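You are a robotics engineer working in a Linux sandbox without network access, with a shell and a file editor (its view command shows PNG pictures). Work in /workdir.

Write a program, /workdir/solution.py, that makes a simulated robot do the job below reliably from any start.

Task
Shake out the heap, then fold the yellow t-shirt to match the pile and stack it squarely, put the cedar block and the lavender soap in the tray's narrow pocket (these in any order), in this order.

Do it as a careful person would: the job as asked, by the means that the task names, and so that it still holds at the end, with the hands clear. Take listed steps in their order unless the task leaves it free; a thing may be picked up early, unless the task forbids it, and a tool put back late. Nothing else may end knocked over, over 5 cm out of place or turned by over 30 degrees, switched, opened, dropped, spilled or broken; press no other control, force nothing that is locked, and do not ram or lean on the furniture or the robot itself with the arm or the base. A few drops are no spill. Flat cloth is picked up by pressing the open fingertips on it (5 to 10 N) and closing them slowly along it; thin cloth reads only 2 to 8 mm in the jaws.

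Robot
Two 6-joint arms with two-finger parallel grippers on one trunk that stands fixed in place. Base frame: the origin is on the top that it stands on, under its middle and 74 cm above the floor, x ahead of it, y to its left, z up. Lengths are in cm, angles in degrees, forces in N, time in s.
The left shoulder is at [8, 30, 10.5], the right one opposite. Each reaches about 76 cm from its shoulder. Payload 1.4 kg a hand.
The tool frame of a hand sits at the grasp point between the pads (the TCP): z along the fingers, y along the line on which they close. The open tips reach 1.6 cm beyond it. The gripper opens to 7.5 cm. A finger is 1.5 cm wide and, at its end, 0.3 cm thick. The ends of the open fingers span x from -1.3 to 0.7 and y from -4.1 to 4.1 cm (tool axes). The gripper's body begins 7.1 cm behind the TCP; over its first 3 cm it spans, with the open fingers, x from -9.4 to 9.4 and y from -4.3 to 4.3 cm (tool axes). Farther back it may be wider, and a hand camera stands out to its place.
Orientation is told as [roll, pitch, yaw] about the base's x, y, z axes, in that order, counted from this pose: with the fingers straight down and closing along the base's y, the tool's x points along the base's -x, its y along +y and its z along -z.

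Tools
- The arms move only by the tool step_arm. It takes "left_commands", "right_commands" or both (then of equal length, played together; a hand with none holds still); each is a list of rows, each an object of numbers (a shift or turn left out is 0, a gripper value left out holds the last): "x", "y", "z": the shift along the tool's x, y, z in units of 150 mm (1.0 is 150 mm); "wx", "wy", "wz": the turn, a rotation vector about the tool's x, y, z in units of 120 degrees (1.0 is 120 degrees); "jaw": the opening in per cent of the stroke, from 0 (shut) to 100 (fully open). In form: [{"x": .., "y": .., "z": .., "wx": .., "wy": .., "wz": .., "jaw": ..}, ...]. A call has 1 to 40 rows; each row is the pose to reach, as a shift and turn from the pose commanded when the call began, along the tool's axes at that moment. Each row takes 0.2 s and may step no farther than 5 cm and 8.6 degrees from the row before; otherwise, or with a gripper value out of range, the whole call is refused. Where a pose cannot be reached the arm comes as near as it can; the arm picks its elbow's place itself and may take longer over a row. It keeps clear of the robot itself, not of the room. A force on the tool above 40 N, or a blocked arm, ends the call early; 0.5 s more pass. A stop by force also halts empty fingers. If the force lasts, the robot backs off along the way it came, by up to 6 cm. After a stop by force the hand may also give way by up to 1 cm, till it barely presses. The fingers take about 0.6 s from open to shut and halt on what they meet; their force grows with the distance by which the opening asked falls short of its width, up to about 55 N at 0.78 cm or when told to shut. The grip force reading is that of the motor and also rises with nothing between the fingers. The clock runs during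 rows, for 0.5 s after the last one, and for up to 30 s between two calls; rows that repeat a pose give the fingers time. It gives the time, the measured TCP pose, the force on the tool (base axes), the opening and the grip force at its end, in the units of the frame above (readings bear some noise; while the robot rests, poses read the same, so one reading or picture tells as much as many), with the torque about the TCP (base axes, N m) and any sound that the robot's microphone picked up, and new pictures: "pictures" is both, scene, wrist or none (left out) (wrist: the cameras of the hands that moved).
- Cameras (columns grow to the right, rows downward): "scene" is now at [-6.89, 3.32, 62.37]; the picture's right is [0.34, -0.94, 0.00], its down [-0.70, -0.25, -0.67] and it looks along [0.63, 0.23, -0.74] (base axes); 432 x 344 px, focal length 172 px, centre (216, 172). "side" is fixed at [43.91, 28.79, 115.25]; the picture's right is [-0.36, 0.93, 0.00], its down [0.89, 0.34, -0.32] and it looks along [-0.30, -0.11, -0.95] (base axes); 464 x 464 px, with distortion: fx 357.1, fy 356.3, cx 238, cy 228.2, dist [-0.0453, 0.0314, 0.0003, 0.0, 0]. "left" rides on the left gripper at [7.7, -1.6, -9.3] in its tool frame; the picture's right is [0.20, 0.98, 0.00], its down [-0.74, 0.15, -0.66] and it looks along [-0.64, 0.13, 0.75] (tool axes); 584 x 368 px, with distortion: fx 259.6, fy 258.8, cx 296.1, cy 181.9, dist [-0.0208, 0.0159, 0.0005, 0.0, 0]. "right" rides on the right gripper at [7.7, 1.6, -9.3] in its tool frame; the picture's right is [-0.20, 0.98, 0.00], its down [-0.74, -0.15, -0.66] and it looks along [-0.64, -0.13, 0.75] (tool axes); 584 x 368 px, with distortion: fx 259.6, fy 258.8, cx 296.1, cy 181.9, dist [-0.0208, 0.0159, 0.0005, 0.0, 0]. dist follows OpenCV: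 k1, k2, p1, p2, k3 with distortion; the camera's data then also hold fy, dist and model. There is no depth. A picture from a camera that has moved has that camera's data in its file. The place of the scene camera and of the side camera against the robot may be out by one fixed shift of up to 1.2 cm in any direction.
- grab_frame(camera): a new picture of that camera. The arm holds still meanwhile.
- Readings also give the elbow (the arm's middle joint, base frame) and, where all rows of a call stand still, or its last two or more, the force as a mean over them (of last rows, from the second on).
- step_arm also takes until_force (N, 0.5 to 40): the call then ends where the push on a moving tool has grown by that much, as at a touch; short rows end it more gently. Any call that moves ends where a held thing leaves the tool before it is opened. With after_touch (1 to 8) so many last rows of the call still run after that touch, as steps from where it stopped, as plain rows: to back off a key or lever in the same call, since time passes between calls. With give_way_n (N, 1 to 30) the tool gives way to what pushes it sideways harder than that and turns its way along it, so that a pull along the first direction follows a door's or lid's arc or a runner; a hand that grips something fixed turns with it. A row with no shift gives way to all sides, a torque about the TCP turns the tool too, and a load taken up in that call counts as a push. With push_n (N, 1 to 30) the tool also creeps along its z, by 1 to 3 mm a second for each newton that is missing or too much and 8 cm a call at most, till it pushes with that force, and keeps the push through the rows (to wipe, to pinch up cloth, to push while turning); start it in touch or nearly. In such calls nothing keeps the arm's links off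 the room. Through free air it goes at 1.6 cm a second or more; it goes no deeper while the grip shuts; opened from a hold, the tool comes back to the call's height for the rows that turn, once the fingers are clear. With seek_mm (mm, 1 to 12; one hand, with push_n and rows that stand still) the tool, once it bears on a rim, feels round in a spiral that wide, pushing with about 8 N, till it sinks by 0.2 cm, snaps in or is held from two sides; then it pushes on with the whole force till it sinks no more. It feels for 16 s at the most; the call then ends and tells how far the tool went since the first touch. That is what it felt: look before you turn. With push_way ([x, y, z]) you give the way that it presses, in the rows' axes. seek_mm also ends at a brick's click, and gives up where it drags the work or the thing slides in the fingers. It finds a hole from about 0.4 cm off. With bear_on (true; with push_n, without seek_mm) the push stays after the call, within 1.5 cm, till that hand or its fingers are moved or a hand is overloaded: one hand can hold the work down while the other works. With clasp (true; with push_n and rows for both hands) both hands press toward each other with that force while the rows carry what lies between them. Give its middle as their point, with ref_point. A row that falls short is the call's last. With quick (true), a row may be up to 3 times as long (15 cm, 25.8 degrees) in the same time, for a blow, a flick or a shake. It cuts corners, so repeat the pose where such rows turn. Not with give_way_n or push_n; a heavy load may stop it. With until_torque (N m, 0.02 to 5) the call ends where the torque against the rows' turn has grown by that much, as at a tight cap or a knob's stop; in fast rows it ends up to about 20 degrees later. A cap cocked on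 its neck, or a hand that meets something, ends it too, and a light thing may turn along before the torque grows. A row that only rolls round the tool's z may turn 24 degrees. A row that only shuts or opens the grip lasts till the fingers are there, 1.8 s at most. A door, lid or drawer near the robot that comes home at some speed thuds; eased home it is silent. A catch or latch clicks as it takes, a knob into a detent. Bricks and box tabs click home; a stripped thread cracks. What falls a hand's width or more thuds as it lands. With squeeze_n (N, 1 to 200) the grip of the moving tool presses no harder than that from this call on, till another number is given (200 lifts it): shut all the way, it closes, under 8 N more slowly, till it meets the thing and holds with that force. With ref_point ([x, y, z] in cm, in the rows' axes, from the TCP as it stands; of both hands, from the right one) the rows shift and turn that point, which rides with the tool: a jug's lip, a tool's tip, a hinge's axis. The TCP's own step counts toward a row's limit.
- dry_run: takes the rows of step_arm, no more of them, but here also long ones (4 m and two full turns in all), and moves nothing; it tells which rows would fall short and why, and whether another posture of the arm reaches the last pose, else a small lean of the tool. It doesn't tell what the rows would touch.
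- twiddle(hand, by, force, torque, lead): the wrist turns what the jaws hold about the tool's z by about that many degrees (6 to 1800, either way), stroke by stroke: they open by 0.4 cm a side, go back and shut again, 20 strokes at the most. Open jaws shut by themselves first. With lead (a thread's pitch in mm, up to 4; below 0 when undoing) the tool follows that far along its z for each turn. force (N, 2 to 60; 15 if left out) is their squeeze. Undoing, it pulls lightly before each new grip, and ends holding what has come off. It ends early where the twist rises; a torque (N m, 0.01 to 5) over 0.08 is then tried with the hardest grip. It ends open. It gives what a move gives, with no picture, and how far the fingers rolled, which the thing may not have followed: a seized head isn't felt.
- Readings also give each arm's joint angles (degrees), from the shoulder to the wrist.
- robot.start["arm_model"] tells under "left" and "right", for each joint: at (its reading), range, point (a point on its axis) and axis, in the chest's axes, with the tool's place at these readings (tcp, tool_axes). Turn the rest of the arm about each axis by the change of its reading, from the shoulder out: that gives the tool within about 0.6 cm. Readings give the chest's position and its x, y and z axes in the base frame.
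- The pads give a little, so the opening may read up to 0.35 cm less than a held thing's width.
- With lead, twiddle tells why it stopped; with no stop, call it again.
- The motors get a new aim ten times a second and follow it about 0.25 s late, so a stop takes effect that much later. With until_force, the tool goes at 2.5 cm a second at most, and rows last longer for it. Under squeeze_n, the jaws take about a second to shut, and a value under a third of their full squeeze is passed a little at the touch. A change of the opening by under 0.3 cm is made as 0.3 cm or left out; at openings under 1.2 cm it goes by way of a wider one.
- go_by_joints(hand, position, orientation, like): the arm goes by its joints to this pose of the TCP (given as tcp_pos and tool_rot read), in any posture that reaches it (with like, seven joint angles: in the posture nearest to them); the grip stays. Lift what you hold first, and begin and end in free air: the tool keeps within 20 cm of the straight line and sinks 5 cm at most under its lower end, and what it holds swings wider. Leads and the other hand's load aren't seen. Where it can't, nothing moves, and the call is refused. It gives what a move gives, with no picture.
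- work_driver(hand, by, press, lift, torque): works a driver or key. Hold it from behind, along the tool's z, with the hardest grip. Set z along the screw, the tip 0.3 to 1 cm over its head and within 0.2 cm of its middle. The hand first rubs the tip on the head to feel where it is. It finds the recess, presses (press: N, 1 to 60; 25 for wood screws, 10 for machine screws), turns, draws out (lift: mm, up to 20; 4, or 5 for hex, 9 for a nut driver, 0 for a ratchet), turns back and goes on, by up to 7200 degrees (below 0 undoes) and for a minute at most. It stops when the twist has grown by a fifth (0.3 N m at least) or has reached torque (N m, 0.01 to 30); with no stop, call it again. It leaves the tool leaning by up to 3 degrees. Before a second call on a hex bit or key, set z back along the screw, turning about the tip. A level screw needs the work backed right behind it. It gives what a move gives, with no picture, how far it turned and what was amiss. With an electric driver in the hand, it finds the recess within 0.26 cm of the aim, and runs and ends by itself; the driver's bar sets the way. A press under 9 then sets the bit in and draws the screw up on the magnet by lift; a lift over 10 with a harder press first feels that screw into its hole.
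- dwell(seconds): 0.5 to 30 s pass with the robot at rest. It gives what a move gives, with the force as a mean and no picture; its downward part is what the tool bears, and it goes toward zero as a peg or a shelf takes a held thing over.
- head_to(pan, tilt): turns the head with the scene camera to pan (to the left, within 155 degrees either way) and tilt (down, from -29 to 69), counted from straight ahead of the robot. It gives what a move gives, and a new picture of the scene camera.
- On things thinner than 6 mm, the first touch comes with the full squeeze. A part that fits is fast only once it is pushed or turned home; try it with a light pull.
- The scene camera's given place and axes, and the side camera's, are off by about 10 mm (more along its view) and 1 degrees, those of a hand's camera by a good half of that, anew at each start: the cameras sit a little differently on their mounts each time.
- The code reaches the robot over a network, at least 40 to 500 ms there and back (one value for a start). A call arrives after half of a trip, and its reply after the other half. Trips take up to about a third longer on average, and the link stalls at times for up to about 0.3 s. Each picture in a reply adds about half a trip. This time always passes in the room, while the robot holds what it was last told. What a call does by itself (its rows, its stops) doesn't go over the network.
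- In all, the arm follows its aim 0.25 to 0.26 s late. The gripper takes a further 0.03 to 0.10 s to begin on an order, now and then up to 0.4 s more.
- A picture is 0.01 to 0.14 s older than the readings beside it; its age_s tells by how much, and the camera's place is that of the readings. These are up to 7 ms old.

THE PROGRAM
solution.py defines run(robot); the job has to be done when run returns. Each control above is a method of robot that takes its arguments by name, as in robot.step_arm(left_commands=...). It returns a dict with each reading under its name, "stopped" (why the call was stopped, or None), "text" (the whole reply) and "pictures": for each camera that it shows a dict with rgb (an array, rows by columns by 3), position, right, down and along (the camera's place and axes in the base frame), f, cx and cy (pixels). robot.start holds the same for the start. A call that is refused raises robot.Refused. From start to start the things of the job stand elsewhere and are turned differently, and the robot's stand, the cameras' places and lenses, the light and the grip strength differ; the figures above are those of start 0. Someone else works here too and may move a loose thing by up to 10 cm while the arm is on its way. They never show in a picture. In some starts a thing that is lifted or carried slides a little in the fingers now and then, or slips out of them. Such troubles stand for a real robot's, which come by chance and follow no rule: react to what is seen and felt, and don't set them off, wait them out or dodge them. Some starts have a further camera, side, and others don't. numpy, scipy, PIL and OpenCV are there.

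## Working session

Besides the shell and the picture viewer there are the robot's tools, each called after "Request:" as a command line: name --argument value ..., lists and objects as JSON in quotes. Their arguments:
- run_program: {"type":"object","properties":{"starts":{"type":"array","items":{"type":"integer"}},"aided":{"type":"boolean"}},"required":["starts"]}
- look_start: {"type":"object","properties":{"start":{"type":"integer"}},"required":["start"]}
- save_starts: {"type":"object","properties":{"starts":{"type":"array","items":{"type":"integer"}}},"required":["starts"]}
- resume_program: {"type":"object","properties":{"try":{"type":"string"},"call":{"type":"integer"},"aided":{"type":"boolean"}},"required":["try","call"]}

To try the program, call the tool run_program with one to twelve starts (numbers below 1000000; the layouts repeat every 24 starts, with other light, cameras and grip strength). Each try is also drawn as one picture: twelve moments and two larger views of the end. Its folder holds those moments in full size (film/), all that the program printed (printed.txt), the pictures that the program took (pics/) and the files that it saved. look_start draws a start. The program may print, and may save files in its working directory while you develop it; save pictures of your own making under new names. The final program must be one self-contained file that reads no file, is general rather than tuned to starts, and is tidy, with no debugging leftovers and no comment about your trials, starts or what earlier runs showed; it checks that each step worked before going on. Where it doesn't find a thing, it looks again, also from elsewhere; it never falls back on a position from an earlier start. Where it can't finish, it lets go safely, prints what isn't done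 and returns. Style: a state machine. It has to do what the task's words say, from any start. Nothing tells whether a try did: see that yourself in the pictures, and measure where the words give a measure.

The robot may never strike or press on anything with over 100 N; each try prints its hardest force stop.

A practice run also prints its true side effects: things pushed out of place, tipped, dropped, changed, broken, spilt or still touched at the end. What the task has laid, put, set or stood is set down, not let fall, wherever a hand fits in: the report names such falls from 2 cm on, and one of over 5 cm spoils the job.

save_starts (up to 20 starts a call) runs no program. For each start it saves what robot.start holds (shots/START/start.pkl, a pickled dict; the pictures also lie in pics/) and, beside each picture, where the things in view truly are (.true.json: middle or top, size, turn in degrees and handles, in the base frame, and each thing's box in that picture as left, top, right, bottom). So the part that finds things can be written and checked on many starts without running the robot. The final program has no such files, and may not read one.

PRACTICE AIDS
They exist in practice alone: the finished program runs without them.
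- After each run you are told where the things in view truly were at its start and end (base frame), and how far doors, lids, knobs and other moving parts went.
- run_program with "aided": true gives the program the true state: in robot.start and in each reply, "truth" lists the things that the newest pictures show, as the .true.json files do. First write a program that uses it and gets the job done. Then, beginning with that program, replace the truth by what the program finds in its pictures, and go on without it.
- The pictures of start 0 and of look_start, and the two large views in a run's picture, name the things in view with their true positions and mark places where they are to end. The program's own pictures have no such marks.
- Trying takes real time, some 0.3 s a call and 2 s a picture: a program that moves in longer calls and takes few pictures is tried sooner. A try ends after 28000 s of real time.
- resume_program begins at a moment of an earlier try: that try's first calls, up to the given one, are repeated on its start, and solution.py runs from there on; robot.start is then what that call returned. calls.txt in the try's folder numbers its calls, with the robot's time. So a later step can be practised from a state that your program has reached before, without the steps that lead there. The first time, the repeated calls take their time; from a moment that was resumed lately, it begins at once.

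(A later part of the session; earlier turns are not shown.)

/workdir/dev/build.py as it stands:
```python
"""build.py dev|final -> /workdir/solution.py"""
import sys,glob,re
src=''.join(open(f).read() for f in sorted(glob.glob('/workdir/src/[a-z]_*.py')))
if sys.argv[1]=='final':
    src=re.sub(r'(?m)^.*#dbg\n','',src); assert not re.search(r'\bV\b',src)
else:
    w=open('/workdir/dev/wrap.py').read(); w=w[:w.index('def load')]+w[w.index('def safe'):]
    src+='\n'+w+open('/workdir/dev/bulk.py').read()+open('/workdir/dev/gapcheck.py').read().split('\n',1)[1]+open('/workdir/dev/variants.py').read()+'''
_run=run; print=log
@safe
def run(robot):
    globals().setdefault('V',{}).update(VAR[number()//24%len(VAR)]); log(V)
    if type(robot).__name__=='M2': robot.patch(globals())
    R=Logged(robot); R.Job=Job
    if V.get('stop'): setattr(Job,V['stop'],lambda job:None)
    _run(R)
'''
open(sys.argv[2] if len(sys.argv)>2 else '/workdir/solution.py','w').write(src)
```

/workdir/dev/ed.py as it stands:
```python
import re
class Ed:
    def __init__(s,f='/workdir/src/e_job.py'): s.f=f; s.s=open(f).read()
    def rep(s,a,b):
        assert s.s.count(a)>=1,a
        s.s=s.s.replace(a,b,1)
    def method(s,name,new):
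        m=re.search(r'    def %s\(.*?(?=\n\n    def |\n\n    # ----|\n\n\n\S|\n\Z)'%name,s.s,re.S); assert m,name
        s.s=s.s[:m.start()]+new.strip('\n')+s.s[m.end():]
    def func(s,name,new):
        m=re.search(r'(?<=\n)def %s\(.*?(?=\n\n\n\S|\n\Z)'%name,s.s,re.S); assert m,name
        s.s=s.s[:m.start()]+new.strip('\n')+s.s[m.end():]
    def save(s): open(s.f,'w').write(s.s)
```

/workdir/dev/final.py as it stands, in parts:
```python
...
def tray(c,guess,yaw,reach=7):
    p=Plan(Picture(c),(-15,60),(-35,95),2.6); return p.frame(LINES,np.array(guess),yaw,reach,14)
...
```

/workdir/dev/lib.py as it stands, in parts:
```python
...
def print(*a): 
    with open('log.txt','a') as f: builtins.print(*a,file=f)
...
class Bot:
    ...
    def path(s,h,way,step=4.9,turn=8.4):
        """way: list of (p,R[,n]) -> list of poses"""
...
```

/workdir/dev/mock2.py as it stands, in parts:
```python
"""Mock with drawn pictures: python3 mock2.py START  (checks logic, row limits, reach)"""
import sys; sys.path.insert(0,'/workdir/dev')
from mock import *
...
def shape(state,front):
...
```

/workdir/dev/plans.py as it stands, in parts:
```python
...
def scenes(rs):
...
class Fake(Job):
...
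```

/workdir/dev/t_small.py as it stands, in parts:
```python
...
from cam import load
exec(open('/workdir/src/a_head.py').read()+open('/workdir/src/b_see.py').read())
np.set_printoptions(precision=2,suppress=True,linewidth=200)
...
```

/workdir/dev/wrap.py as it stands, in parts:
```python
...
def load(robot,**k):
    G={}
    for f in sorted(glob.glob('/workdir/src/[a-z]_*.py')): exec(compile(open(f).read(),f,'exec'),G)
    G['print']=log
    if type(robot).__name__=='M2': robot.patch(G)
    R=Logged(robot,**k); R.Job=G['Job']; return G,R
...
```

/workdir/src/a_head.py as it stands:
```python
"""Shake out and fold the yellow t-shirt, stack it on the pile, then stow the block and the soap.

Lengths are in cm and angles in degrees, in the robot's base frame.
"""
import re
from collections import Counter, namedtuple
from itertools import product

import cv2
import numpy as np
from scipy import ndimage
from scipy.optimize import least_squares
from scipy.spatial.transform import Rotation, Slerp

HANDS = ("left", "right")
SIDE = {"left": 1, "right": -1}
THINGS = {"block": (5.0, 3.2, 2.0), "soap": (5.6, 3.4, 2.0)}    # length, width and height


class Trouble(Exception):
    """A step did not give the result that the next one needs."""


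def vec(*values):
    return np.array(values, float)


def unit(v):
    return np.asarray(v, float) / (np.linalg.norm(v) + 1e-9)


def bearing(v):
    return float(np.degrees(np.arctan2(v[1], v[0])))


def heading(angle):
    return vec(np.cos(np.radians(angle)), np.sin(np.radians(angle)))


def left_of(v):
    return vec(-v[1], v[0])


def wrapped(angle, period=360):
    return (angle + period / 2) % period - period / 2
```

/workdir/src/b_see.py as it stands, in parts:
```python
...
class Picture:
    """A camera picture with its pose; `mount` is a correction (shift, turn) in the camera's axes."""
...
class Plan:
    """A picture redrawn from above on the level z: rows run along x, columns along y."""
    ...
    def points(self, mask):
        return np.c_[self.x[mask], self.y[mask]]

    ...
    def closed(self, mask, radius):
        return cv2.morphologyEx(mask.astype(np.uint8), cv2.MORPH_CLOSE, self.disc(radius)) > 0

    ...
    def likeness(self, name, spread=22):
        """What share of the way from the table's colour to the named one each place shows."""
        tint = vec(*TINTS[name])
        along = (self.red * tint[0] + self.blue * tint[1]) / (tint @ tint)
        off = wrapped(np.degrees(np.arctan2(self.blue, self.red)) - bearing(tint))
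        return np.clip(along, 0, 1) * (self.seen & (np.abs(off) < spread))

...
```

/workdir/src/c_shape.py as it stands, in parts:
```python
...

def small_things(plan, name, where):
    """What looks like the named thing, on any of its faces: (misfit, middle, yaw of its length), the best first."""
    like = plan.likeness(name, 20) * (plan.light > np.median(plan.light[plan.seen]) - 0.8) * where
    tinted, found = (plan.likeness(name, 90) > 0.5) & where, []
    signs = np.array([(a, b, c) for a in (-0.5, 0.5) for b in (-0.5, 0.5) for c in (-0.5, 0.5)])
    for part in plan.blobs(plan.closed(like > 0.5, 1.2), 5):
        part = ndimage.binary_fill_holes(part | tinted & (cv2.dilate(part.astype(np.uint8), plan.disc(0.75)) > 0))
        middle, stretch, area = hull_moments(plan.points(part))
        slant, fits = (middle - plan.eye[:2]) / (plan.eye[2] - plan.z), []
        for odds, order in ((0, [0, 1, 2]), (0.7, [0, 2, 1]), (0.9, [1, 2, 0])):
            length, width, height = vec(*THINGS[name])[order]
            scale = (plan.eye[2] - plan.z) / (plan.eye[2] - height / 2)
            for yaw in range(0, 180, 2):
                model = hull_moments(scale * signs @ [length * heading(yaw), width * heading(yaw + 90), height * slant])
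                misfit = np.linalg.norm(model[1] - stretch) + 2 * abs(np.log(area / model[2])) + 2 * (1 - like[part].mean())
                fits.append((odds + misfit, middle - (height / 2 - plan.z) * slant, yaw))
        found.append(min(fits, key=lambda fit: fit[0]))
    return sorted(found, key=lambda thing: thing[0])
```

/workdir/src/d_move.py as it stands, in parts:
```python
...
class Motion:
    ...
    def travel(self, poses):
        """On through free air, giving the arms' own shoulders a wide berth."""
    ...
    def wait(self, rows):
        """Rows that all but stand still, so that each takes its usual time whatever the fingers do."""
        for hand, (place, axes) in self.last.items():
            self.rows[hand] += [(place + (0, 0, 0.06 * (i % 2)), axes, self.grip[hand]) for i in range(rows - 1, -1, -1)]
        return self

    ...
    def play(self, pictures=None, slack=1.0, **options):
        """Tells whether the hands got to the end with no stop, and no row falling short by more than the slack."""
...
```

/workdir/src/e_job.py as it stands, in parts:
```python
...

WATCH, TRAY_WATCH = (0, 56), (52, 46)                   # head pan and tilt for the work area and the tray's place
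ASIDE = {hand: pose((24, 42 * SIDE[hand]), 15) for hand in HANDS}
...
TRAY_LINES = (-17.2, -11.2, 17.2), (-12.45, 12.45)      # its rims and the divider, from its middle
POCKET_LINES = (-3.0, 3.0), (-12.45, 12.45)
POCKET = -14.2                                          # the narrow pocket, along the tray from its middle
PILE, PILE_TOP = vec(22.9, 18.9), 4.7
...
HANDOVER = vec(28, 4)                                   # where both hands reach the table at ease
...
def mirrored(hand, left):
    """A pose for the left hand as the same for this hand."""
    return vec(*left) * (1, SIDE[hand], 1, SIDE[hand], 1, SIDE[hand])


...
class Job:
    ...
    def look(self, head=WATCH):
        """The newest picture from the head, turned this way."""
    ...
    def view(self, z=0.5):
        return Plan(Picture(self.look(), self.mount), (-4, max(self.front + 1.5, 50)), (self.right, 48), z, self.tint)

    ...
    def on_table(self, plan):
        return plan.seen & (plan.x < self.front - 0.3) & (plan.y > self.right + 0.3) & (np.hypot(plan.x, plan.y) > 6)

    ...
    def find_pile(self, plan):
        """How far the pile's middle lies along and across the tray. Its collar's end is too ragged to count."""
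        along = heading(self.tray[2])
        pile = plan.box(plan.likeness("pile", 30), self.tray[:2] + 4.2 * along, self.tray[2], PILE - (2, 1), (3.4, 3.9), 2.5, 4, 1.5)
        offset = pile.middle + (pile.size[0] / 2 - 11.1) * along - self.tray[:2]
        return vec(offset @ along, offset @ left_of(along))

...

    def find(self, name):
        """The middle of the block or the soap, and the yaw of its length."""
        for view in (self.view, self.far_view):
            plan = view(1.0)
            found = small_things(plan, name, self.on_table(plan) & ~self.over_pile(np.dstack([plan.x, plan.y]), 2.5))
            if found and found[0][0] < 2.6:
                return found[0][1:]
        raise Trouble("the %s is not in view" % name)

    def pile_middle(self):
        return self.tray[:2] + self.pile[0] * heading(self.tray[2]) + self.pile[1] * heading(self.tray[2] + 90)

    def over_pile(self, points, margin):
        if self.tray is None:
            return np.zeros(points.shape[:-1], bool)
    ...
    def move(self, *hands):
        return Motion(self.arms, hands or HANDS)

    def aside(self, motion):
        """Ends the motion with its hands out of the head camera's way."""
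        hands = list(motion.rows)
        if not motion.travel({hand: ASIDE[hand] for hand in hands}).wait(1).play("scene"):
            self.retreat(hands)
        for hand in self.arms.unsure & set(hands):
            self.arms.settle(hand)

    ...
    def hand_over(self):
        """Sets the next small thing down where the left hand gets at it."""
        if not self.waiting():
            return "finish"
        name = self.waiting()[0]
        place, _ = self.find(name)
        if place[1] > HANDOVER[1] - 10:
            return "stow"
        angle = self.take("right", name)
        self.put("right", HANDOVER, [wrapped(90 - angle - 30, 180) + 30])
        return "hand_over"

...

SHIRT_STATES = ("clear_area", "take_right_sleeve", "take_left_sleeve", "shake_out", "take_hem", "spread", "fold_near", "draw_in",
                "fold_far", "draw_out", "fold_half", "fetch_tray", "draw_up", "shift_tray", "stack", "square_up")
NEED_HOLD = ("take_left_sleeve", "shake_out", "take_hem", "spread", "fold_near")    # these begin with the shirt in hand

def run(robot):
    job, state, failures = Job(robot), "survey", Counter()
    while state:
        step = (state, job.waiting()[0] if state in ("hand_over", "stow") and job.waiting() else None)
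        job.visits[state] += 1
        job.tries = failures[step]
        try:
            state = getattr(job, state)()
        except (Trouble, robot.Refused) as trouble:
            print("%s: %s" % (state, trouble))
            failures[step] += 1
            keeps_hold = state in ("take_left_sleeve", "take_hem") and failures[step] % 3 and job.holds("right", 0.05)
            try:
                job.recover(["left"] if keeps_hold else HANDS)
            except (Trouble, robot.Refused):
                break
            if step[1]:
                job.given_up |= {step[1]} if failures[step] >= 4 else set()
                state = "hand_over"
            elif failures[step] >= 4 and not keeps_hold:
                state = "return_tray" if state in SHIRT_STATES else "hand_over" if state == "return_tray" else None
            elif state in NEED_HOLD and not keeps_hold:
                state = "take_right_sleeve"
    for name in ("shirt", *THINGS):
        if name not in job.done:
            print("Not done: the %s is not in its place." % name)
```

```bash
cd /workdir/dev; cat > /tmp/e2.py <<'EOF'
import sys; sys.path.insert(0,'/workdir/dev')
from ed import Ed
e=Ed('/workdir/src/b_see.py'); e.save()
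e=Ed('/workdir/src/c_shape.py')
e.rep('def small_things(plan, name, where):','def small_things(plan, name, where, least=0.5):')
e.rep('(plan.likeness(name, 90) > 0.5) & where','(plan.likeness(name, 90) > least) & where')
e.rep('plan.closed(like > 0.5, 1.2)','plan.closed(like > least, 1.2)')
e.rep('''    like = plan.likeness(name, 20) * (plan.light''','''    like = plan.likeness(name, 20) * (plan.light''')
e.save()
EOF
python3 /tmp/e2.py; ls; ls ../shots | head -50; grep -l small_things *.py
```

```text
G.py
__pycache__
body.py
build.py
bulk.py
cam.py
e_job_015.py
e_job_019.py
e_job_024.py
e_job_028.py
e_job_031.py
e_job_032.py
e_job_035.py
e_job_038.py
e_job_040.py
e_job_044.py
ed.py
errs.sh
exp009.py
exp017.py
exp019.py
exp_hand.py
exp_views.py
final.py
gapcheck.py
holes.pkl
kin.py
lg.sh
lib.py
limit.py
mock.py
mock2.py
mot.py
orth.py
ov.py
pics.py
plans.py
probe_near.py
probe_sol.py
rec.pkl
sheet.py
shut.sh
sights.pkl
states.py
strip.py
stub_main.py
t_cal.py
t_cal2.py
t_cal3.py
t_cal4.py
t_cal5.py
t_cal6.py
t_cal7.py
t_cal8.py
t_cal9.py
t_chk.py
t_fit.py
t_fold.py
t_fold2.py
t_gap.py
t_grip.py
t_grip2.py
t_grip3.py
t_hand.py
t_heap.py
t_hold.py
t_map.py
t_map2.py
t_map3.py
t_opt.py
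t_opt2.py
t_opt3.py
t_opt4.py
t_opt5.py
t_probe.py
t_probe2.py
t_pull.py
t_s1.py
t_small.py
t_tip.py
t_tips.py
t_tray.py
t_two.py
t_views.py
t_wrist.py
timeline.py
variants.py
wrap.py
zoom.py
0
1
10
1000
1001
1002
1003
1004
1005
1006
1007
1008
1009
1010
1011
1012
1013
1014
1015
1016
1017
1018
11
12
13
14
15
16
17
18
19
2
20
21
22
23
3
386
4
5
6
7
8
9
e_job_024.py
e_job_028.py
e_job_031.py
e_job_032.py
e_job_035.py
e_job_038.py
e_job_040.py
e_job_044.py
mock2.py
```

```bash
cd /workdir/dev; cat t_small.py | head -30; cat plans.py | head -40; ls ../runs/044_start386 ../runs/044_start386/pics | head -40
```

```text
import sys,glob,json,time,os; sys.path.insert(0,'/workdir/dev')
from cam import load
exec(open('/workdir/src/a_head.py').read()+open('/workdir/src/b_see.py').read())
np.set_printoptions(precision=2,suppress=True,linewidth=200)
THINGS = {"block": vec(5.0, 3.2), "soap": vec(5.6, 3.4)}
Spot=namedtuple('Spot','middle yaw contrast')
def shape(outline):
    m=cv2.moments(np.float32(outline))
    return vec(m["m10"],m["m01"])/m["m00"], vec(m["mu20"]-m["mu02"],2*m["mu11"])/m["m00"], m["m00"]
SH=float(os.environ.get('SH',0.5))
def spots(plan,name,where):
    like=plan.likeness(name,20)*(plan.light>np.median(plan.light[plan.seen])-0.8)*where
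    tint=vec(*TINTS[name]); wide=(plan.red*tint[0]+plan.blue*tint[1])/(tint@tint)>SH
    out=[]; size=THINGS[name]
    for part in plan.blobs(plan.closed(like>0.5,1.2),5):
        part=ndimage.binary_fill_holes(part|(wide&(cv2.dilate(part.astype(np.uint8),plan.disc(0.75))>0)))
        middle,stretch,area=shape(cv2.convexHull(np.float32(plan.points(part))))
        rise=(middle-plan.eye[:2])/(plan.eye[2]-1)
        def model(yaw):
            c=[a*size[0]/2*heading(yaw)+b*size[1]/2*heading(yaw+90)+k*rise for a in(1,-1) for b in(1,-1) for k in(1,-1)]
            return shape(cv2.convexHull(np.float32(c)))
        yaw=min(range(180),key=lambda y:np.linalg.norm(model(y)[1]-stretch))
        miss=np.linalg.norm(model(yaw)[1]-stretch)+2*abs(np.log(area/model(yaw)[2]))+2*(1-like[part].mean())
        out.append(Spot(middle,yaw,-miss))
    return sorted(out,key=lambda f:-f.contrast)
E=[]
for d in sorted(glob.glob('/workdir/runs/01[345]*')):
    fs=sorted(glob.glob(d+'/pics/*scene.png'))
    f=[x for x in fs if not x.endswith('000_scene.png')][0]; c=load(f); i=int(d.split('start')[-1])%24
    T={t['name']:t for t in json.load(open(f'/workdir/shots/{i}/pics/000_side.true.json'))['things']}
"""plans.py state[:k] RUN_START... -> out/a.png : the program's own plan view with the shirt mask. env S,N,X,Y,Z"""
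import sys,glob,re,os
from cam import load,grid
G={}
for f in sorted(glob.glob('/workdir/src/[a-e]_*.py')): exec(compile(open(f).read(),f,'exec'),G)
globals().update({k:v for k,v in G.items() if k not in('load','grid')})
E=os.environ.get
def scenes(rs):
    d='/workdir/runs/'+rs.replace('_','_start'); F=sorted(glob.glob(d+'/pics/*_side.png'))[1:]; out=[]; last=None
    S=sorted(glob.glob(d+'/pics/*_scene.png'))
    for l in open(d+'/log.txt'):
        m=re.match(r'\[\d+\] \w+ (\S+)',l)
        if m: last=m[1]
        if l.startswith('   shirt') and len(out)<len(F):
            n=int(F[len(out)].split('/')[-1][:3]); out.append((last,[s for s in S if int(s.split('/')[-1][:3])<=n][-1],l[9:]))
    return S,out
class Fake(Job):
    def __init__(s,rs):
        S,s.P=scenes(rs); s.mount,s.tint,s.front,s.right=calibrate(load(S[1])); s.tray=None; s.tries=0; s.pile=vec(3.2,0)
    def pick(s,n):
        n,_,k=n.partition(':'); c=[(f,l) for st,f,l in s.P if st.split('/')[0]==n and 'far_view' not in st and not st.endswith('/look')]
        f,l=c[int(k or -1)]; s.pic=load(f); s.truth=l; return f
    def look(s,head=None): return s.pic
def draw(plan,mask=None,txt='',S=5,X=(0,58),Y=(-30,32),pts=()):
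    im=np.uint8(np.clip(plan.rgb[:,:,::-1],0,255)).copy()
    if mask is not None: im[mask&~ndimage.binary_erosion(mask)]=(255,0,0)
    xs=np.arange(X[1],X[0],-1/S); ys=np.arange(Y[1],Y[0],-1/S); A,B=np.meshgrid(xs,ys,indexing='ij')
    im=cv2.remap(im,np.float32((B-plan.origin[1])/plan.cell),np.float32((A-plan.origin[0])/plan.cell),cv2.INTER_LINEAR)
    for p in pts: cv2.circle(im,(int((Y[1]-p[1])*S),int((X[1]-p[0])*S)),3,(0,0,255),-1)
    for i,t in enumerate(txt.split('\n')): cv2.putText(im,t,(3,14+14*i),0,.45,(0,255,255),1)
    return im
if __name__=='__main__':
    L=[]
    for rs in sys.argv[2:]:
        j=Fake(rs)
        for n in sys.argv[1].split(','):
            try: j.pick(n); plan,mask=j.shirt(float(E('Z',.5)))
            except (IndexError,Trouble): continue
            L.append(draw(plan,mask,rs+' '+n,float(E('S',4.2)),eval(E('X','0,58')),eval(E('Y','-30,32'))))
    cv2.imwrite('/workdir/out/a.png',grid(L,int(E('N',6))))
../runs/044_start386:
calls.txt
film
film.png
log.txt
pics
printed.txt
solution.py

../runs/044_start386/pics:
000_left.json
000_left.png
000_right.json
000_right.png
000_scene.json
000_scene.png
000_side.json
000_side.png
004_scene.json
004_scene.png
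005_left.json
005_left.png
006_left.json
006_left.png
008_left.json
008_left.png
009_left.json
009_left.png
011_scene.json
011_scene.png
012_side.json
012_side.png
013_right.json
013_right.png
014_right.json
014_right.png
016_right.json
016_right.png
017_right.json
017_right.png
```

```bash
cd /workdir/dev; cat > t_lax.py <<'EOF'
from plans import *
for d in sorted(glob.glob('/workdir/runs/04[014]_start*')):
    rs=d.split('/')[-1].replace('_start','_')
    try: j=Fake(rs)
    except Exception as e: print(rs,'x',e); continue
    S,_=scenes(rs); j.pic=load(S[1]); plan=j.view(1.0); s=rs
    for name in THINGS:
        a=small_things(plan,name,j.on_table(plan),0.5); b=small_things(plan,name,j.on_table(plan),0.27)
        f=lambda L:[(round(float(m),1),p.round(1).tolist(),y) for m,p,y in L if m<3.5]
        if len(f(b))!=1 or len(f(a))!=1 or a[0][0]>1.8: s+=' | %s %s LAX %s'%(name,f(a),f(b))
    if '|' in s: print(s)
EOF
python3 t_lax.py
```

```text
040_289 | soap [(1.0, [26.6, -16.5], 68)] LAX [(1.1, [26.7, -16.5], 70), (2.4, [11.5, -34.8], 8), (2.9, [5.7, -24.0], 80), (3.2, [5.8, 23.9], 88)]
040_290 | soap [(1.0, [13.7, -18.6], 66)] LAX [(1.2, [13.7, -18.6], 66), (3.3, [5.7, 23.6], 102)]
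040_291 | soap [(1.1, [28.6, -15.5], 100)] LAX [(1.1, [28.6, -15.6], 102), (2.1, [11.6, -34.9], 6), (2.7, [5.6, -23.9], 78), (3.0, [4.0, -32.0], 76), (3.1, [5.8, 23.8], 92)]
040_301 | soap [(1.0, [28.2, -23.2], 96)] LAX [(1.1, [28.2, -23.2], 96), (3.0, [5.7, -24.3], 82), (3.4, [5.8, 23.6], 78)]
040_311 | soap [(0.7, [23.6, -23.9], 80)] LAX [(1.0, [23.7, -23.9], 82), (2.7, [5.6, -24.1], 74), (3.4, [5.7, 24.0], 86)]
040_315 | soap [(1.0, [28.8, -15.5], 100)] LAX [(1.1, [28.8, -15.5], 104), (2.0, [11.7, -34.8], 8), (3.0, [3.8, -33.4], 84), (3.2, [5.7, -24.3], 86), (3.5, [5.8, 23.9], 88)]
040_316 | soap [(1.2, [24.1, -23.8], 98)] LAX [(1.2, [24.1, -23.8], 100), (3.4, [5.7, -24.6], 86)]
040_326 | soap [(0.9, [27.0, -27.1], 84)] LAX [(1.1, [27.0, -27.2], 86), (3.5, [5.8, 23.6], 52)]
041_336 | soap [(0.7, [28.9, -13.7], 62)] LAX [(0.7, [28.9, -13.7], 62), (3.1, [5.6, -23.9], 80)]
041_342 | soap [(0.9, [18.2, -24.0], 88)] LAX [(1.0, [18.2, -24.0], 90), (3.3, [5.7, 23.9], 92)]
041_345 | soap [(0.8, [27.1, -13.1], 84)] LAX [(1.0, [27.1, -13.2], 86), (2.6, [11.6, -34.4], 178), (3.2, [6.3, 23.3], 68)]
041_361 | soap [(1.0, [26.8, -16.7], 68)] LAX [(1.1, [26.8, -16.7], 70), (2.7, [11.3, -35.2], 12), (2.9, [5.8, 24.1], 86), (3.0, [5.6, -24.3], 78), (3.4, [3.8, -33.1], 84)]
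041_363 | soap [(1.0, [28.6, -15.6], 100)] LAX [(0.9, [28.7, -15.6], 102), (2.4, [13.8, 36.9], 56), (2.8, [5.7, -24.2], 88), (2.8, [11.5, -33.4], 26), (3.3, [5.8, 23.9], 88)]
041_367 | soap [(0.9, [20.8, -22.2], 82)] LAX [(1.0, [20.8, -22.2], 84), (3.2, [5.8, 23.8], 98)]
041_371 | soap [(0.8, [29.6, -27.2], 86)] LAX [(0.8, [29.6, -27.2], 90), (2.7, [5.5, -23.9], 80)]
041_383 | soap [(1.1, [23.7, -24.0], 78)] LAX [(1.1, [23.7, -24.0], 82), (2.8, [5.7, -24.2], 82), (3.4, [5.8, 23.8], 104)]
044_388 | soap [(1.1, [24.0, -23.9], 100)] LAX [(1.0, [24.1, -23.9], 102), (2.9, [5.7, 24.2], 90), (2.9, [5.8, -24.1], 86), (3.3, [4.3, -31.9], 62)]
044_392 | soap [(0.9, [28.8, -26.4], 76)] LAX [(1.0, [28.8, -26.5], 80), (2.9, [5.7, -24.3], 84), (3.3, [5.7, 24.1], 90)]
044_396 | soap [(1.0, [28.2, -35.6], 78)] LAX [(1.3, [28.3, -35.7], 86), (3.1, [5.7, 23.9], 92)]
044_399 | soap [(0.9, [21.1, -23.2], 92)] LAX [(0.9, [21.1, -23.1], 94), (3.2, [5.8, 23.8], 98)]
044_401 | soap [(0.9, [29.5, -15.0], 108)] LAX [(1.0, [29.4, -15.0], 110), (2.2, [11.3, -34.7], 178), (2.7, [5.8, 23.9], 80), (3.1, [5.7, -24.0], 80)]
044_418 | soap [(1.0, [21.4, -22.2], 114)] LAX [(0.9, [21.3, -22.2], 114), (3.2, [5.7, 23.9], 84)]
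044_421 | soap [(1.1, [28.2, -23.2], 96)] LAX [(1.3, [28.2, -23.2], 98), (2.8, [5.7, -24.1], 82), (3.2, [5.8, 23.9], 84)]
044_422 | soap [(0.9, [27.0, -27.2], 84)] LAX [(1.0, [27.1, -27.2], 84), (3.4, [5.7, 23.9], 88)]
044_424 | soap [(1.0, [22.7, -23.2], 102)] LAX [(1.1, [22.7, -23.2], 104), (2.9, [5.7, -24.3], 84), (3.4, [5.9, 23.8], 90)]
044_426 | soap [(1.5, [22.3, -21.8], 78)] LAX [(1.3, [22.3, -22.0], 82), (3.5, [5.9, 23.6], 78)]
```

```bash
cd /workdir/dev; cat ../runs/044_start386/printed.txt | cut -c1-200 | head -5; grep -v '^\[' ../runs/044_start386/log.txt | cut -c1-200 | head -40; cat > /tmp/t.py <<'EOF'
import sys; sys.path.insert(0,'/workdir/dev')
from plans import *
j=Fake('044_386'); S,_=scenes('044_386')
for f in S[1:]:
    j.pic=load(f); plan=j.view(1.0)
    print(f[-14:],[[(round(float(m),1),p.round(1).tolist(),y) for m,p,y in small_things(plan,'soap',j.on_table(plan),l)][:3] for l in (.5,.35,.27)])
EOF
python3 /tmp/t.py
```

```text
{}
errors left 4 [-0.3 -0.   0.2 -1.1  1.4  5.4  0.2  0.2 -0.2 -0.1  0.   0. ]
   shirt [[[21.8,5.5,0.1],[14.6,4.7,0.1],[9.0,15.0,0.1],[19.3,-2.7,0.1]],'neck',[5.5,7.4,0.5],'open',0.2,'top',11.1]
errors right 4 [ 0.8 -0.   0.1 -1.4 -2.7  0.1 -0.5  0.7 -0.4 -0.4 -0.3 -0.1]
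   shirt [[[21.8,5.5,0.1],[14.6,4.7,0.1],[9.0,15.0,0.1],[19.3,-2.7,0.1]],'neck',[5.5,7.4,0.5],'open',0.2,'top',11.1]
clear_area: the soap is not in view
clear_area: the soap is not in view
clear_area: the soap is not in view
clear_area: the soap is not in view
   shirt [[[21.8,5.5,0.1],[14.6,4.7,0.1],[9.0,15.0,0.1],[19.3,-2.7,0.1]],'neck',[5.5,7.4,0.5],'open',0.2,'top',11.1]
   shirt [[[21.8,5.5,0.1],[14.6,4.7,0.1],[9.0,15.0,0.1],[19.3,-2.7,0.1]],'neck',[5.5,7.4,0.5],'open',0.2,'top',11.1]
take block [ 23.3 -14.6] 90 [90.  0.  0.]
   shirt [[[21.8,5.5,0.1],[14.6,4.7,0.1],[9.0,15.0,0.1],[19.3,-2.7,0.1]],'neck',[5.5,7.4,0.5],'open',0.2,'top',11.1]
   shirt [[[21.8,5.5,0.1],[14.6,4.7,0.1],[9.0,15.0,0.1],[19.3,-2.7,0.1]],'neck',[5.5,7.4,0.5],'open',0.2,'top',11.1]
tray None Box(middle=array([15.46712662, 62.89473304]), yaw=np.float64(0.0), size=None, contrast=np.float32(0.21262364))
   shirt [[[21.8,5.5,0.1],[14.6,4.7,0.1],[9.0,15.0,0.1],[19.3,-2.7,0.1]],'neck',[5.5,7.4,0.5],'open',0.2,'top',11.1]
   shirt [[[21.8,5.5,0.1],[14.6,4.7,0.1],[9.0,15.0,0.1],[19.3,-2.7,0.1]],'neck',[5.5,7.4,0.5],'open',0.2,'top',11.1]
take block [28.3  4.3] 88 [-2. 15.  0.]
stow: the fingers missed the block
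   shirt [[[21.8,5.5,0.1],[14.6,4.7,0.1],[9.0,15.0,0.1],[19.3,-2.7,0.1]],'neck',[5.5,7.4,0.5],'open',0.2,'top',11.1]
   shirt [[[21.8,5.5,0.1],[14.6,4.7,0.1],[9.0,15.0,0.1],[19.3,-2.7,0.1]],'neck',[5.5,7.4,0.5],'open',0.2,'top',11.1]
tray [15.46712662 62.89473304  0.        ] Box(middle=array([15.46712662, 62.89473304]), yaw=np.float64(0.0), size=None, contrast=np.float32(0.20938522))
   shirt [[[21.8,5.5,0.1],[14.6,4.7,0.1],[9.0,15.0,0.1],[19.3,-2.7,0.1]],'neck',[5.5,7.4,0.5],'open',0.2,'top',11.1]
   shirt [[[21.8,5.5,0.1],[14.6,4.7,0.1],[9.0,15.0,0.1],[19.3,-2.7,0.1]],'neck',[5.5,7.4,0.5],'open',0.2,'top',11.1]
take block [31.6 -2.1] 86 [-4. 15.  0.]
laid [ 0.86712662 66.69473304] [(np.float64(1.3895155498527514), array([ 1.38658033, 66.93864909]), 88)]
   shirt [[[21.8,5.5,0.1],[14.6,4.7,0.1],[9.0,15.0,0.1],[19.3,-2.7,0.1]],'neck',[5.5,7.4,0.5],'open',0.2,'top',11.1]
   shirt [[[21.8,5.5,0.1],[14.6,4.7,0.1],[9.0,15.0,0.1],[19.3,-2.7,0.1]],'neck',[5.5,7.4,0.5],'open',0.2,'top',11.1]
hand_over: the soap is not in view
   shirt [[[21.8,5.5,0.1],[14.6,4.7,0.1],[9.0,15.0,0.1],[19.3,-2.7,0.1]],'neck',[5.5,7.4,0.5],'open',0.2,'top',11.1]
   shirt [[[21.8,5.5,0.1],[14.6,4.7,0.1],[9.0,15.0,0.1],[19.3,-2.7,0.1]],'neck',[5.5,7.4,0.5],'open',0.2,'top',11.1]
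hand_over: the soap is not in view
   shirt [[[21.8,5.5,0.1],[14.6,4.7,0.1],[9.0,15.0,0.1],[19.3,-2.7,0.1]],'neck',[5.5,7.4,0.5],'open',0.2,'top',11.1]
   shirt [[[21.8,5.5,0.1],[14.6,4.7,0.1],[9.0,15.0,0.1],[19.3,-2.7,0.1]],'neck',[5.5,7.4,0.5],'open',0.2,'top',11.1]
hand_over: the soap is not in view
   shirt [[[21.8,5.5,0.1],[14.6,4.7,0.1],[9.0,15.0,0.1],[19.3,-2.7,0.1]],'neck',[5.5,7.4,0.5],'open',0.2,'top',11.1]
   shirt [[[21.8,5.5,0.1],[14.6,4.7,0.1],[9.0,15.0,0.1],[19.3,-2.7,0.1]],'neck',[5.5,7.4,0.5],'open',0.2,'top',11.1]
hand_over: the soap is not in view
   shirt [[[21.8,5.5,0.1],[14.6,4.7,0.1],[9.0,15.0,0.1],[19.3,-2.7,0.1]],'neck',[5.5,7.4,0.5],'open',0.2,'top',11.1]
tray [15.46712662 62.89473304  0.        ] Box(middle=array([15.49560853, 62.91390034]), yaw=np.float64(0.0), size=None, contrast=np.float32(0.20775986))
/004_scene.png [[(1.5, [13.5, -18.6], 64)], [(1.2, [13.6, -18.6], 62), (2.8, [5.7, 24.0], 94), (2.9, [5.7, -24.3], 80)], [(1.2, [13.6, -18.6], 64), (18.3, [7.4, -29.1], 106), (56.4, [9.3, 34.7], 68)]]
/011_scene.png [[], [(1.2, [13.6, -18.6], 62), (2.8, [5.7, -24.1], 84), (2.9, [5.6, 23.9], 100)], [(1.2, [13.6, -18.6], 62), (19.5, [7.3, -29.0], 106), (54.5, [9.1, 34.8], 68)]]
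/019_scene.png [[], [(1.2, [13.6, -18.6], 62), (2.6, [5.7, -24.1], 76), (2.7, [5.6, 23.8], 108)], [(1.2, [13.6, -18.6], 64), (19.4, [7.3, -29.0], 108), (54.8, [9.1, 34.8], 68)]]
/022_scene.png [[], [(2.9, [33.5, -12.2], 166), (14.9, [31.9, 20.1], 82), (19.9, [7.2, 30.1], 76)], [(2.8, [32.2, -11.6], 40), (83.6, [19.6, 25.1], 162)]]
/032_scene.png [[], [(1.3, [13.6, -18.6], 62), (3.0, [5.7, 24.1], 96), (4.8, [10.6, 32.4], 176)], [(1.3, [13.5, -18.7], 60), (19.0, [7.4, -28.9], 106), (54.5, [9.1, 34.8], 68)]]
/034_scene.png [[], [(2.3, [5.4, 23.9], 110), (3.2, [32.4, -11.4], 48), (3.9, [7.3, 34.4], 8)], [(3.0, [32.3, -11.4], 44), (82.2, [19.6, 25.2], 162)]]
/043_scene.png [[], [(1.3, [13.5, -18.6], 64), (2.7, [5.7, -24.3], 84), (3.1, [5.6, 23.9], 100)], [(1.2, [13.6, -18.7], 64), (19.1, [7.3, -29.0], 108), (54.6, [9.2, 34.8], 68)]]
/045_scene.png [[], [(2.4, [5.4, 23.7], 116), (4.7, [33.9, -13.4], 176), (5.8, [8.0, 34.2], 178)], [(4.5, [33.8, -13.3], 172), (92.6, [19.6, 23.7], 156)]]
/054_scene.png [[], [(1.2, [13.5, -18.7], 62), (3.0, [5.7, 23.9], 96), (17.1, [6.9, -28.7], 96)], [(1.2, [13.6, -18.6], 64), (19.4, [7.3, -29.0], 108), (54.7, [9.1, 34.8], 68)]]
/056_scene.png [[], [(2.3, [5.4, 24.0], 112), (4.1, [33.9, -12.9], 172), (6.4, [8.0, 33.6], 136)], [(3.9, [33.8, -12.8], 170), (87.2, [19.6, 24.4], 160)]]
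/065_scene.png [[], [(1.3, [13.5, -18.6], 64), (2.8, [5.6, 24.1], 100), (16.8, [6.8, -28.8], 100)], [(1.2, [13.6, -18.6], 66), (19.2, [7.3, -29.0], 108), (56.2, [9.3, 34.7], 68)]]
/068_scene.png [[], [(1.4, [13.6, -18.6], 66), (2.6, [5.6, 24.2], 94), (2.8, [5.6, -24.1], 84)], [(1.2, [13.6, -18.6], 64), (19.1, [7.3, -29.0], 108), (56.3, [9.2, 34.7], 68)]]
/075_scene.png [[], [(1.3, [13.5, -18.6], 64), (2.9, [5.6, -24.2], 84), (3.0, [5.6, 24.0], 94)], [(1.2, [13.6, -18.6], 66), (18.9, [7.4, -29.0], 108), (54.2, [9.2, 34.8], 68)]]
/078_scene.png [[], [(2.2, [5.3, 23.8], 116), (3.4, [7.5, 34.3], 0), (4.0, [33.6, -13.3], 166)], [(3.9, [33.6, -13.3], 166), (89.2, [19.6, 24.1], 158)]]
/080_scene.png [[], [(2.9, [5.5, 24.0], 106), (4.0, [19.9, 46.2], 178), (4.1, [4.0, 35.8], 162)], [(61.8, [11.8, 35.7], 54)]]
/083_scene.png [[], [(1.3, [13.6, -18.7], 64), (2.8, [5.6, 24.0], 100), (3.1, [9.9, 35.3], 128)], [(1.2, [13.6, -18.7], 64), (19.3, [7.3, -29.0], 108), (54.4, [9.1, 34.8], 70)]]
/096_scene.png [[], [(1.3, [13.6, -18.7], 62), (3.1, [5.6, 23.8], 104), (16.2, [6.8, -28.6], 98)], [(1.2, [13.6, -18.6], 64), (19.3, [7.3, -29.0], 108), (54.5, [9.1, 34.8], 68)]]
/099_scene.png [[], [(4.1, [34.5, -13.5], 62), (15.6, [32.4, 16.2], 78), (19.3, [7.2, 30.2], 76)], [(4.1, [34.4, -13.4], 62), (94.4, [19.6, 23.4], 156)]]
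/101_scene.png [[], [(3.9, [4.0, 35.9], 162), (8.4, [5.6, 25.8], 88)], [(61.4, [11.8, 35.6], 54)]]
/104_scene.png [[], [(1.3, [13.5, -18.6], 64), (3.2, [5.7, 23.9], 104), (3.9, [8.7, 37.2], 138)], [(1.2, [13.6, -18.6], 64), (18.2, [7.8, -29.2], 112), (54.8, [9.2, 34.8], 68)]]
/112_scene.png [[], [(1.4, [13.6, -18.6], 66), (2.9, [5.7, 24.0], 102), (3.2, [9.8, 35.0], 124)], [(1.2, [13.6, -18.6], 64), (18.8, [7.4, -29.1], 106), (54.7, [9.2, 34.8], 68)]]
/115_scene.png [[], [(2.6, [5.4, 23.8], 110), (4.0, [34.0, -12.3], 172), (6.0, [7.4, 35.2], 6)], [(3.6, [32.6, -11.7], 48), (84.4, [19.6, 25.0], 162)]]
/125_scene.png [[], [(1.4, [13.6, -18.6], 64), (2.7, [5.7, -24.1], 82), (2.9, [5.6, 23.9], 102)], [(1.2, [13.6, -18.6], 64), (19.1, [7.3, -29.0], 108), (54.2, [9.2, 34.8], 68)]]
/128_scene.png [[], [(2.6, [5.4, 23.7], 112), (3.2, [7.3, 34.4], 174), (4.6, [33.6, -13.4], 166)], [(4.5, [33.6, -13.4], 166), (92.3, [19.5, 23.7], 158)]]
/137_scene.png [[], [(1.4, [13.6, -18.6], 62), (3.2, [5.6, 23.7], 102), (3.3, [10.1, 32.5], 38)], [(1.2, [13.6, -18.6], 64), (18.7, [7.4, -29.1], 106), (56.1, [9.2, 34.7], 68)]]
/140_scene.png [[], [(2.6, [5.5, 23.7], 124), (4.0, [33.6, -13.2], 166), (6.3, [8.3, 33.6], 154)], [(3.8, [33.6, -13.1], 166), (89.5, [19.6, 24.2], 158)]]
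/149_scene.png [[], [(1.3, [13.5, -18.6], 64), (2.3, [5.6, 23.9], 110), (3.0, [5.7, -24.3], 84)], [(1.2, [13.6, -18.7], 64), (19.1, [7.4, -29.0], 108), (54.7, [9.1, 34.7], 68)]]
/152_scene.png [[], [(2.3, [5.4, 23.7], 118), (3.0, [33.4, -12.4], 164), (7.7, [7.7, 35.3], 2)], [(2.8, [33.3, -12.4], 164), (83.8, [19.6, 25.0], 162)]]
/162_scene.png [[], [(4.7, [33.9, -13.5], 178), (14.6, [31.8, 17.2], 84), (20.0, [7.2, 30.2], 76)], [(4.6, [33.8, -13.4], 174), (93.3, [19.5, 23.6], 156)]]
```

```bash
cd /workdir/dev; cat > /tmp/e3.py <<'EOF'
import sys; sys.path.insert(0,'/workdir/dev')
from ed import Ed
e=Ed()
e.method('far_view','''
    def far_view(self, z, hand="left"):
        """The table's far end on this hand's side, with the arm swung out of the way."""
        self.move(hand).travel({hand: mirrored(hand, (27, -10, 16, -30, 0, 0))}).wait(1).play()
        picture = Picture(self.look((SIDE[hand] * END_WATCH[0], END_WATCH[1])), self.mount)
        return Plan(picture, (-12, self.front + 4), sorted(SIDE[hand] * vec(20, 84)), z, self.tint)
''')
e.rep('''WATCH, TRAY_WATCH = (0, 56), (52, 46)                   # head pan and tilt for the work area and the tray's place''',
      '''WATCH, END_WATCH = (0, 56), (52, 46)                    # head pan and tilt for the work area and the table's left end''')
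e.method('find','''
    def find(self, name):
        """The middle of the block or the soap, and the yaw of its length. In glaring light its colour is faint."""
        for hand in (None, "right", "left"):
            plan = self.far_view(1.0, hand) if hand else self.view(1.0)
            if hand:
                self.aside(self.move(hand))
            where = self.on_table(plan) & ~self.over_pile(np.dstack([plan.x, plan.y]), 2.5)
            for colour, misfit in ((0.5, 2.6), (0.27, 1.9)):
                found = small_things(plan, name, where, colour)
                if found and found[0][0] < misfit:
                    return found[0][1:]
        raise Trouble("the %s is not in view" % name)
''')
e.method('over_pile','''
    def on_tray(self, points):
        """How far these points lie along and across the tray from its middle."""
        return (points - self.tray[:2]) @ np.array([heading(self.tray[2]), heading(self.tray[2] + 90)]).T

    def over_pile(self, points, margin):
        if self.tray is None:
            return np.zeros(points.shape[:-1], bool)
        return (np.abs(self.on_tray(points) - self.pile) < PILE / 2 + margin).all(-1)

    def in_pocket(self, place):
        return self.tray is not None and (np.abs(self.on_tray(place) - (POCKET, 0)) < (2, 11)).all()
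''')
e.rep('''        offset = pile.middle + (pile.size[0] / 2 - 11.1) * along - self.tray[:2]
        return vec(offset @ along, offset @ left_of(along))''','''        return self.on_tray(pile.middle + (pile.size[0] / 2 - 11.1) * along)''')
e.rep('''        place, _ = self.find(name)
        if place[1] > HANDOVER[1] - 10:''','''        place, _ = self.find(name)
        if self.in_pocket(place):
            self.done.add(name)
            return "hand_over"
        if place[1] > HANDOVER[1] - 10:''')
e.rep('''SHIRT_STATES = ("clear_area", "take_right_sleeve", "take_left_sleeve", "shake_out", "take_hem", "spread", "fold_near", "draw_in",
                "fold_far", "draw_out", "fold_half", "fetch_tray", "draw_up", "shift_tray", "stack", "square_up")
''','''# Where the job goes on when a step keeps failing. After any step of the shirt's, the tray is put back.
INSTEAD = {"survey": None, "gauge_arms": "clear_area", "clear_area": "take_right_sleeve", "return_tray": "hand_over", "finish": None}
''')
e.rep('''"return_tray" if state in SHIRT_STATES else "hand_over" if state == "return_tray" else None''','''INSTEAD.get(state, "return_tray")''')
e.rep('''POCKET_LINES = (-3.0, 3.0), (-12.45, 12.45)
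''','')
e.save()
EOF
python3 /tmp/e3.py; grep -n "POCKET_LINES\|TRAY_WATCH\|SHIRT_STATES\|end_places" -r ../src mock2.py wrap.py; cat > variants.py <<'EOF'
VAR=[dict(), dict(take=((12,-21,-12),(24,27,-18)),extra=0.25)]
EOF
python3 build.py dev; cd ..; FRONT=46.9 REC=/workdir/out/rec/x.pkl python3 dev/mock2.py 0; grep -v "^\[\|   shirt" /tmp/mock_start0/log.txt | cut -c1-160 | tail -50
```

```text
mock time 311.8
{}
errors left 0 [0. 0. 0. 0. 0. 0. 0. 0. 0. 0. 0. 0.]
errors right 0 [0. 0. 0. 0. 0. 0. 0. 0. 0. 0. 0. 0.]
take block [ 30. -20.] 20 [20.  0.  0.]
take soap [ 20. -22.] 20 [20.  0.  0.]
   gap 44.4 row 10 own -0.9 row 8 of 16
   gap 44.4 row 0 own 0.1 row 0 of 10
tip [30.06382148 11.76898191] 100.60272180784057 88.24943457564527
corner [ 36.86101464 -10.48280912] -43.854268935981764 [ 35.63513729  -9.30500408   0.7        -88.85426894  20.
  -6.        ]
spread 18.0 42.75 48.25 1402.125
drag {'left': array([22.98260268, 22.4632366 ,  0.7       ,  0.14728247,  0.        ,
       -6.        ]), 'right': array([ 23.08323979, -16.68649603,   0.7       ,   0.14728247,
         0.        ,   6.        ])} {'left': array([13.5, 14.7,  2.6,  0. ,  0. ,  0. ]), 'right': array([ 13.5       , -24.44986202,   2.6       ,   0.       
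         0.        ,   0.        ])}
   gap 23.6 row 5 own -1.3 row 5 of 7
   gap 23.5 row 7 own -1.3 row 1 of 13
far left [36.51406201 16.35896888] 7.1646869892913045
far right [ 45.36470952 -15.43570517] 15.63346984863535
far left [30.39536737 16.21066064] 1.0446539448320067
far right [30.74819003 -4.64353334] 1.1474027272144767
drag {'left': array([28.40041381, 15.21952439,  0.7       ,  0.72359613,  0.        ,
       -6.        ]), 'right': array([ 28.88539815, -23.18045782,   0.7       ,   0.72359613,
         0.        ,   6.        ])} {'left': array([34.9, 14.7,  2.6,  0. ,  0. ,  0. ]), 'right': array([ 34.9       , -23.70304475,   2.6       ,   0.       
         0.        ,   0.        ])}
half -25.762876082111298 16.208793440146056 -0.2486327496329075 {'left': array([35.2392451, 15.6204259]), 'right': array([19.23096431, 15.62032569])} {'left': a
   gap 5.0 row 0 own 0.4 row 4 of 7
mid [30.5 63.   2. ] [ 28.          19.56457095 -90.        ] [3.4 0. ]
fold [26.77148766 -5.12534953] 18.787625703557982 1.487921636198281 21.14871651155871
near [ 28.  -5. -94.] [27.76282799 -8.39171777]
fold [25.62499998 -4.63542905] 17.24999999425 -9.131595529257972e-15 19.249999993583334
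square [-4.6 15.3] [-10.5   7.6] [None, array([-10.6,   7.1]), array([-10.3,   7.5])] [array([-4. , 15.5]), array([-4.2, 15.2]), array([-4.8, 13.8])]
back [ 28.  -5. -94.] [30.5 63.   2. ]
back [30.5 63.   2. ] [30.5 63.   2. ]
take block [ 40. -35.] 20 [20.  0.  0.]
take block [28.  4.] 20 [-70.  15.   0.]
laid [15.77627584 66.28815249] [(0, array([15.77627584, 66.28815249]), 20)]
take soap [ 30. -35.] 20 [20.  0.  0.]
take soap [28.  4.] 20 [-70.  15.   0.]
laid [16.04151201 58.69278221] [(0, array([16.04151201, 58.69278221]), 20)]
```

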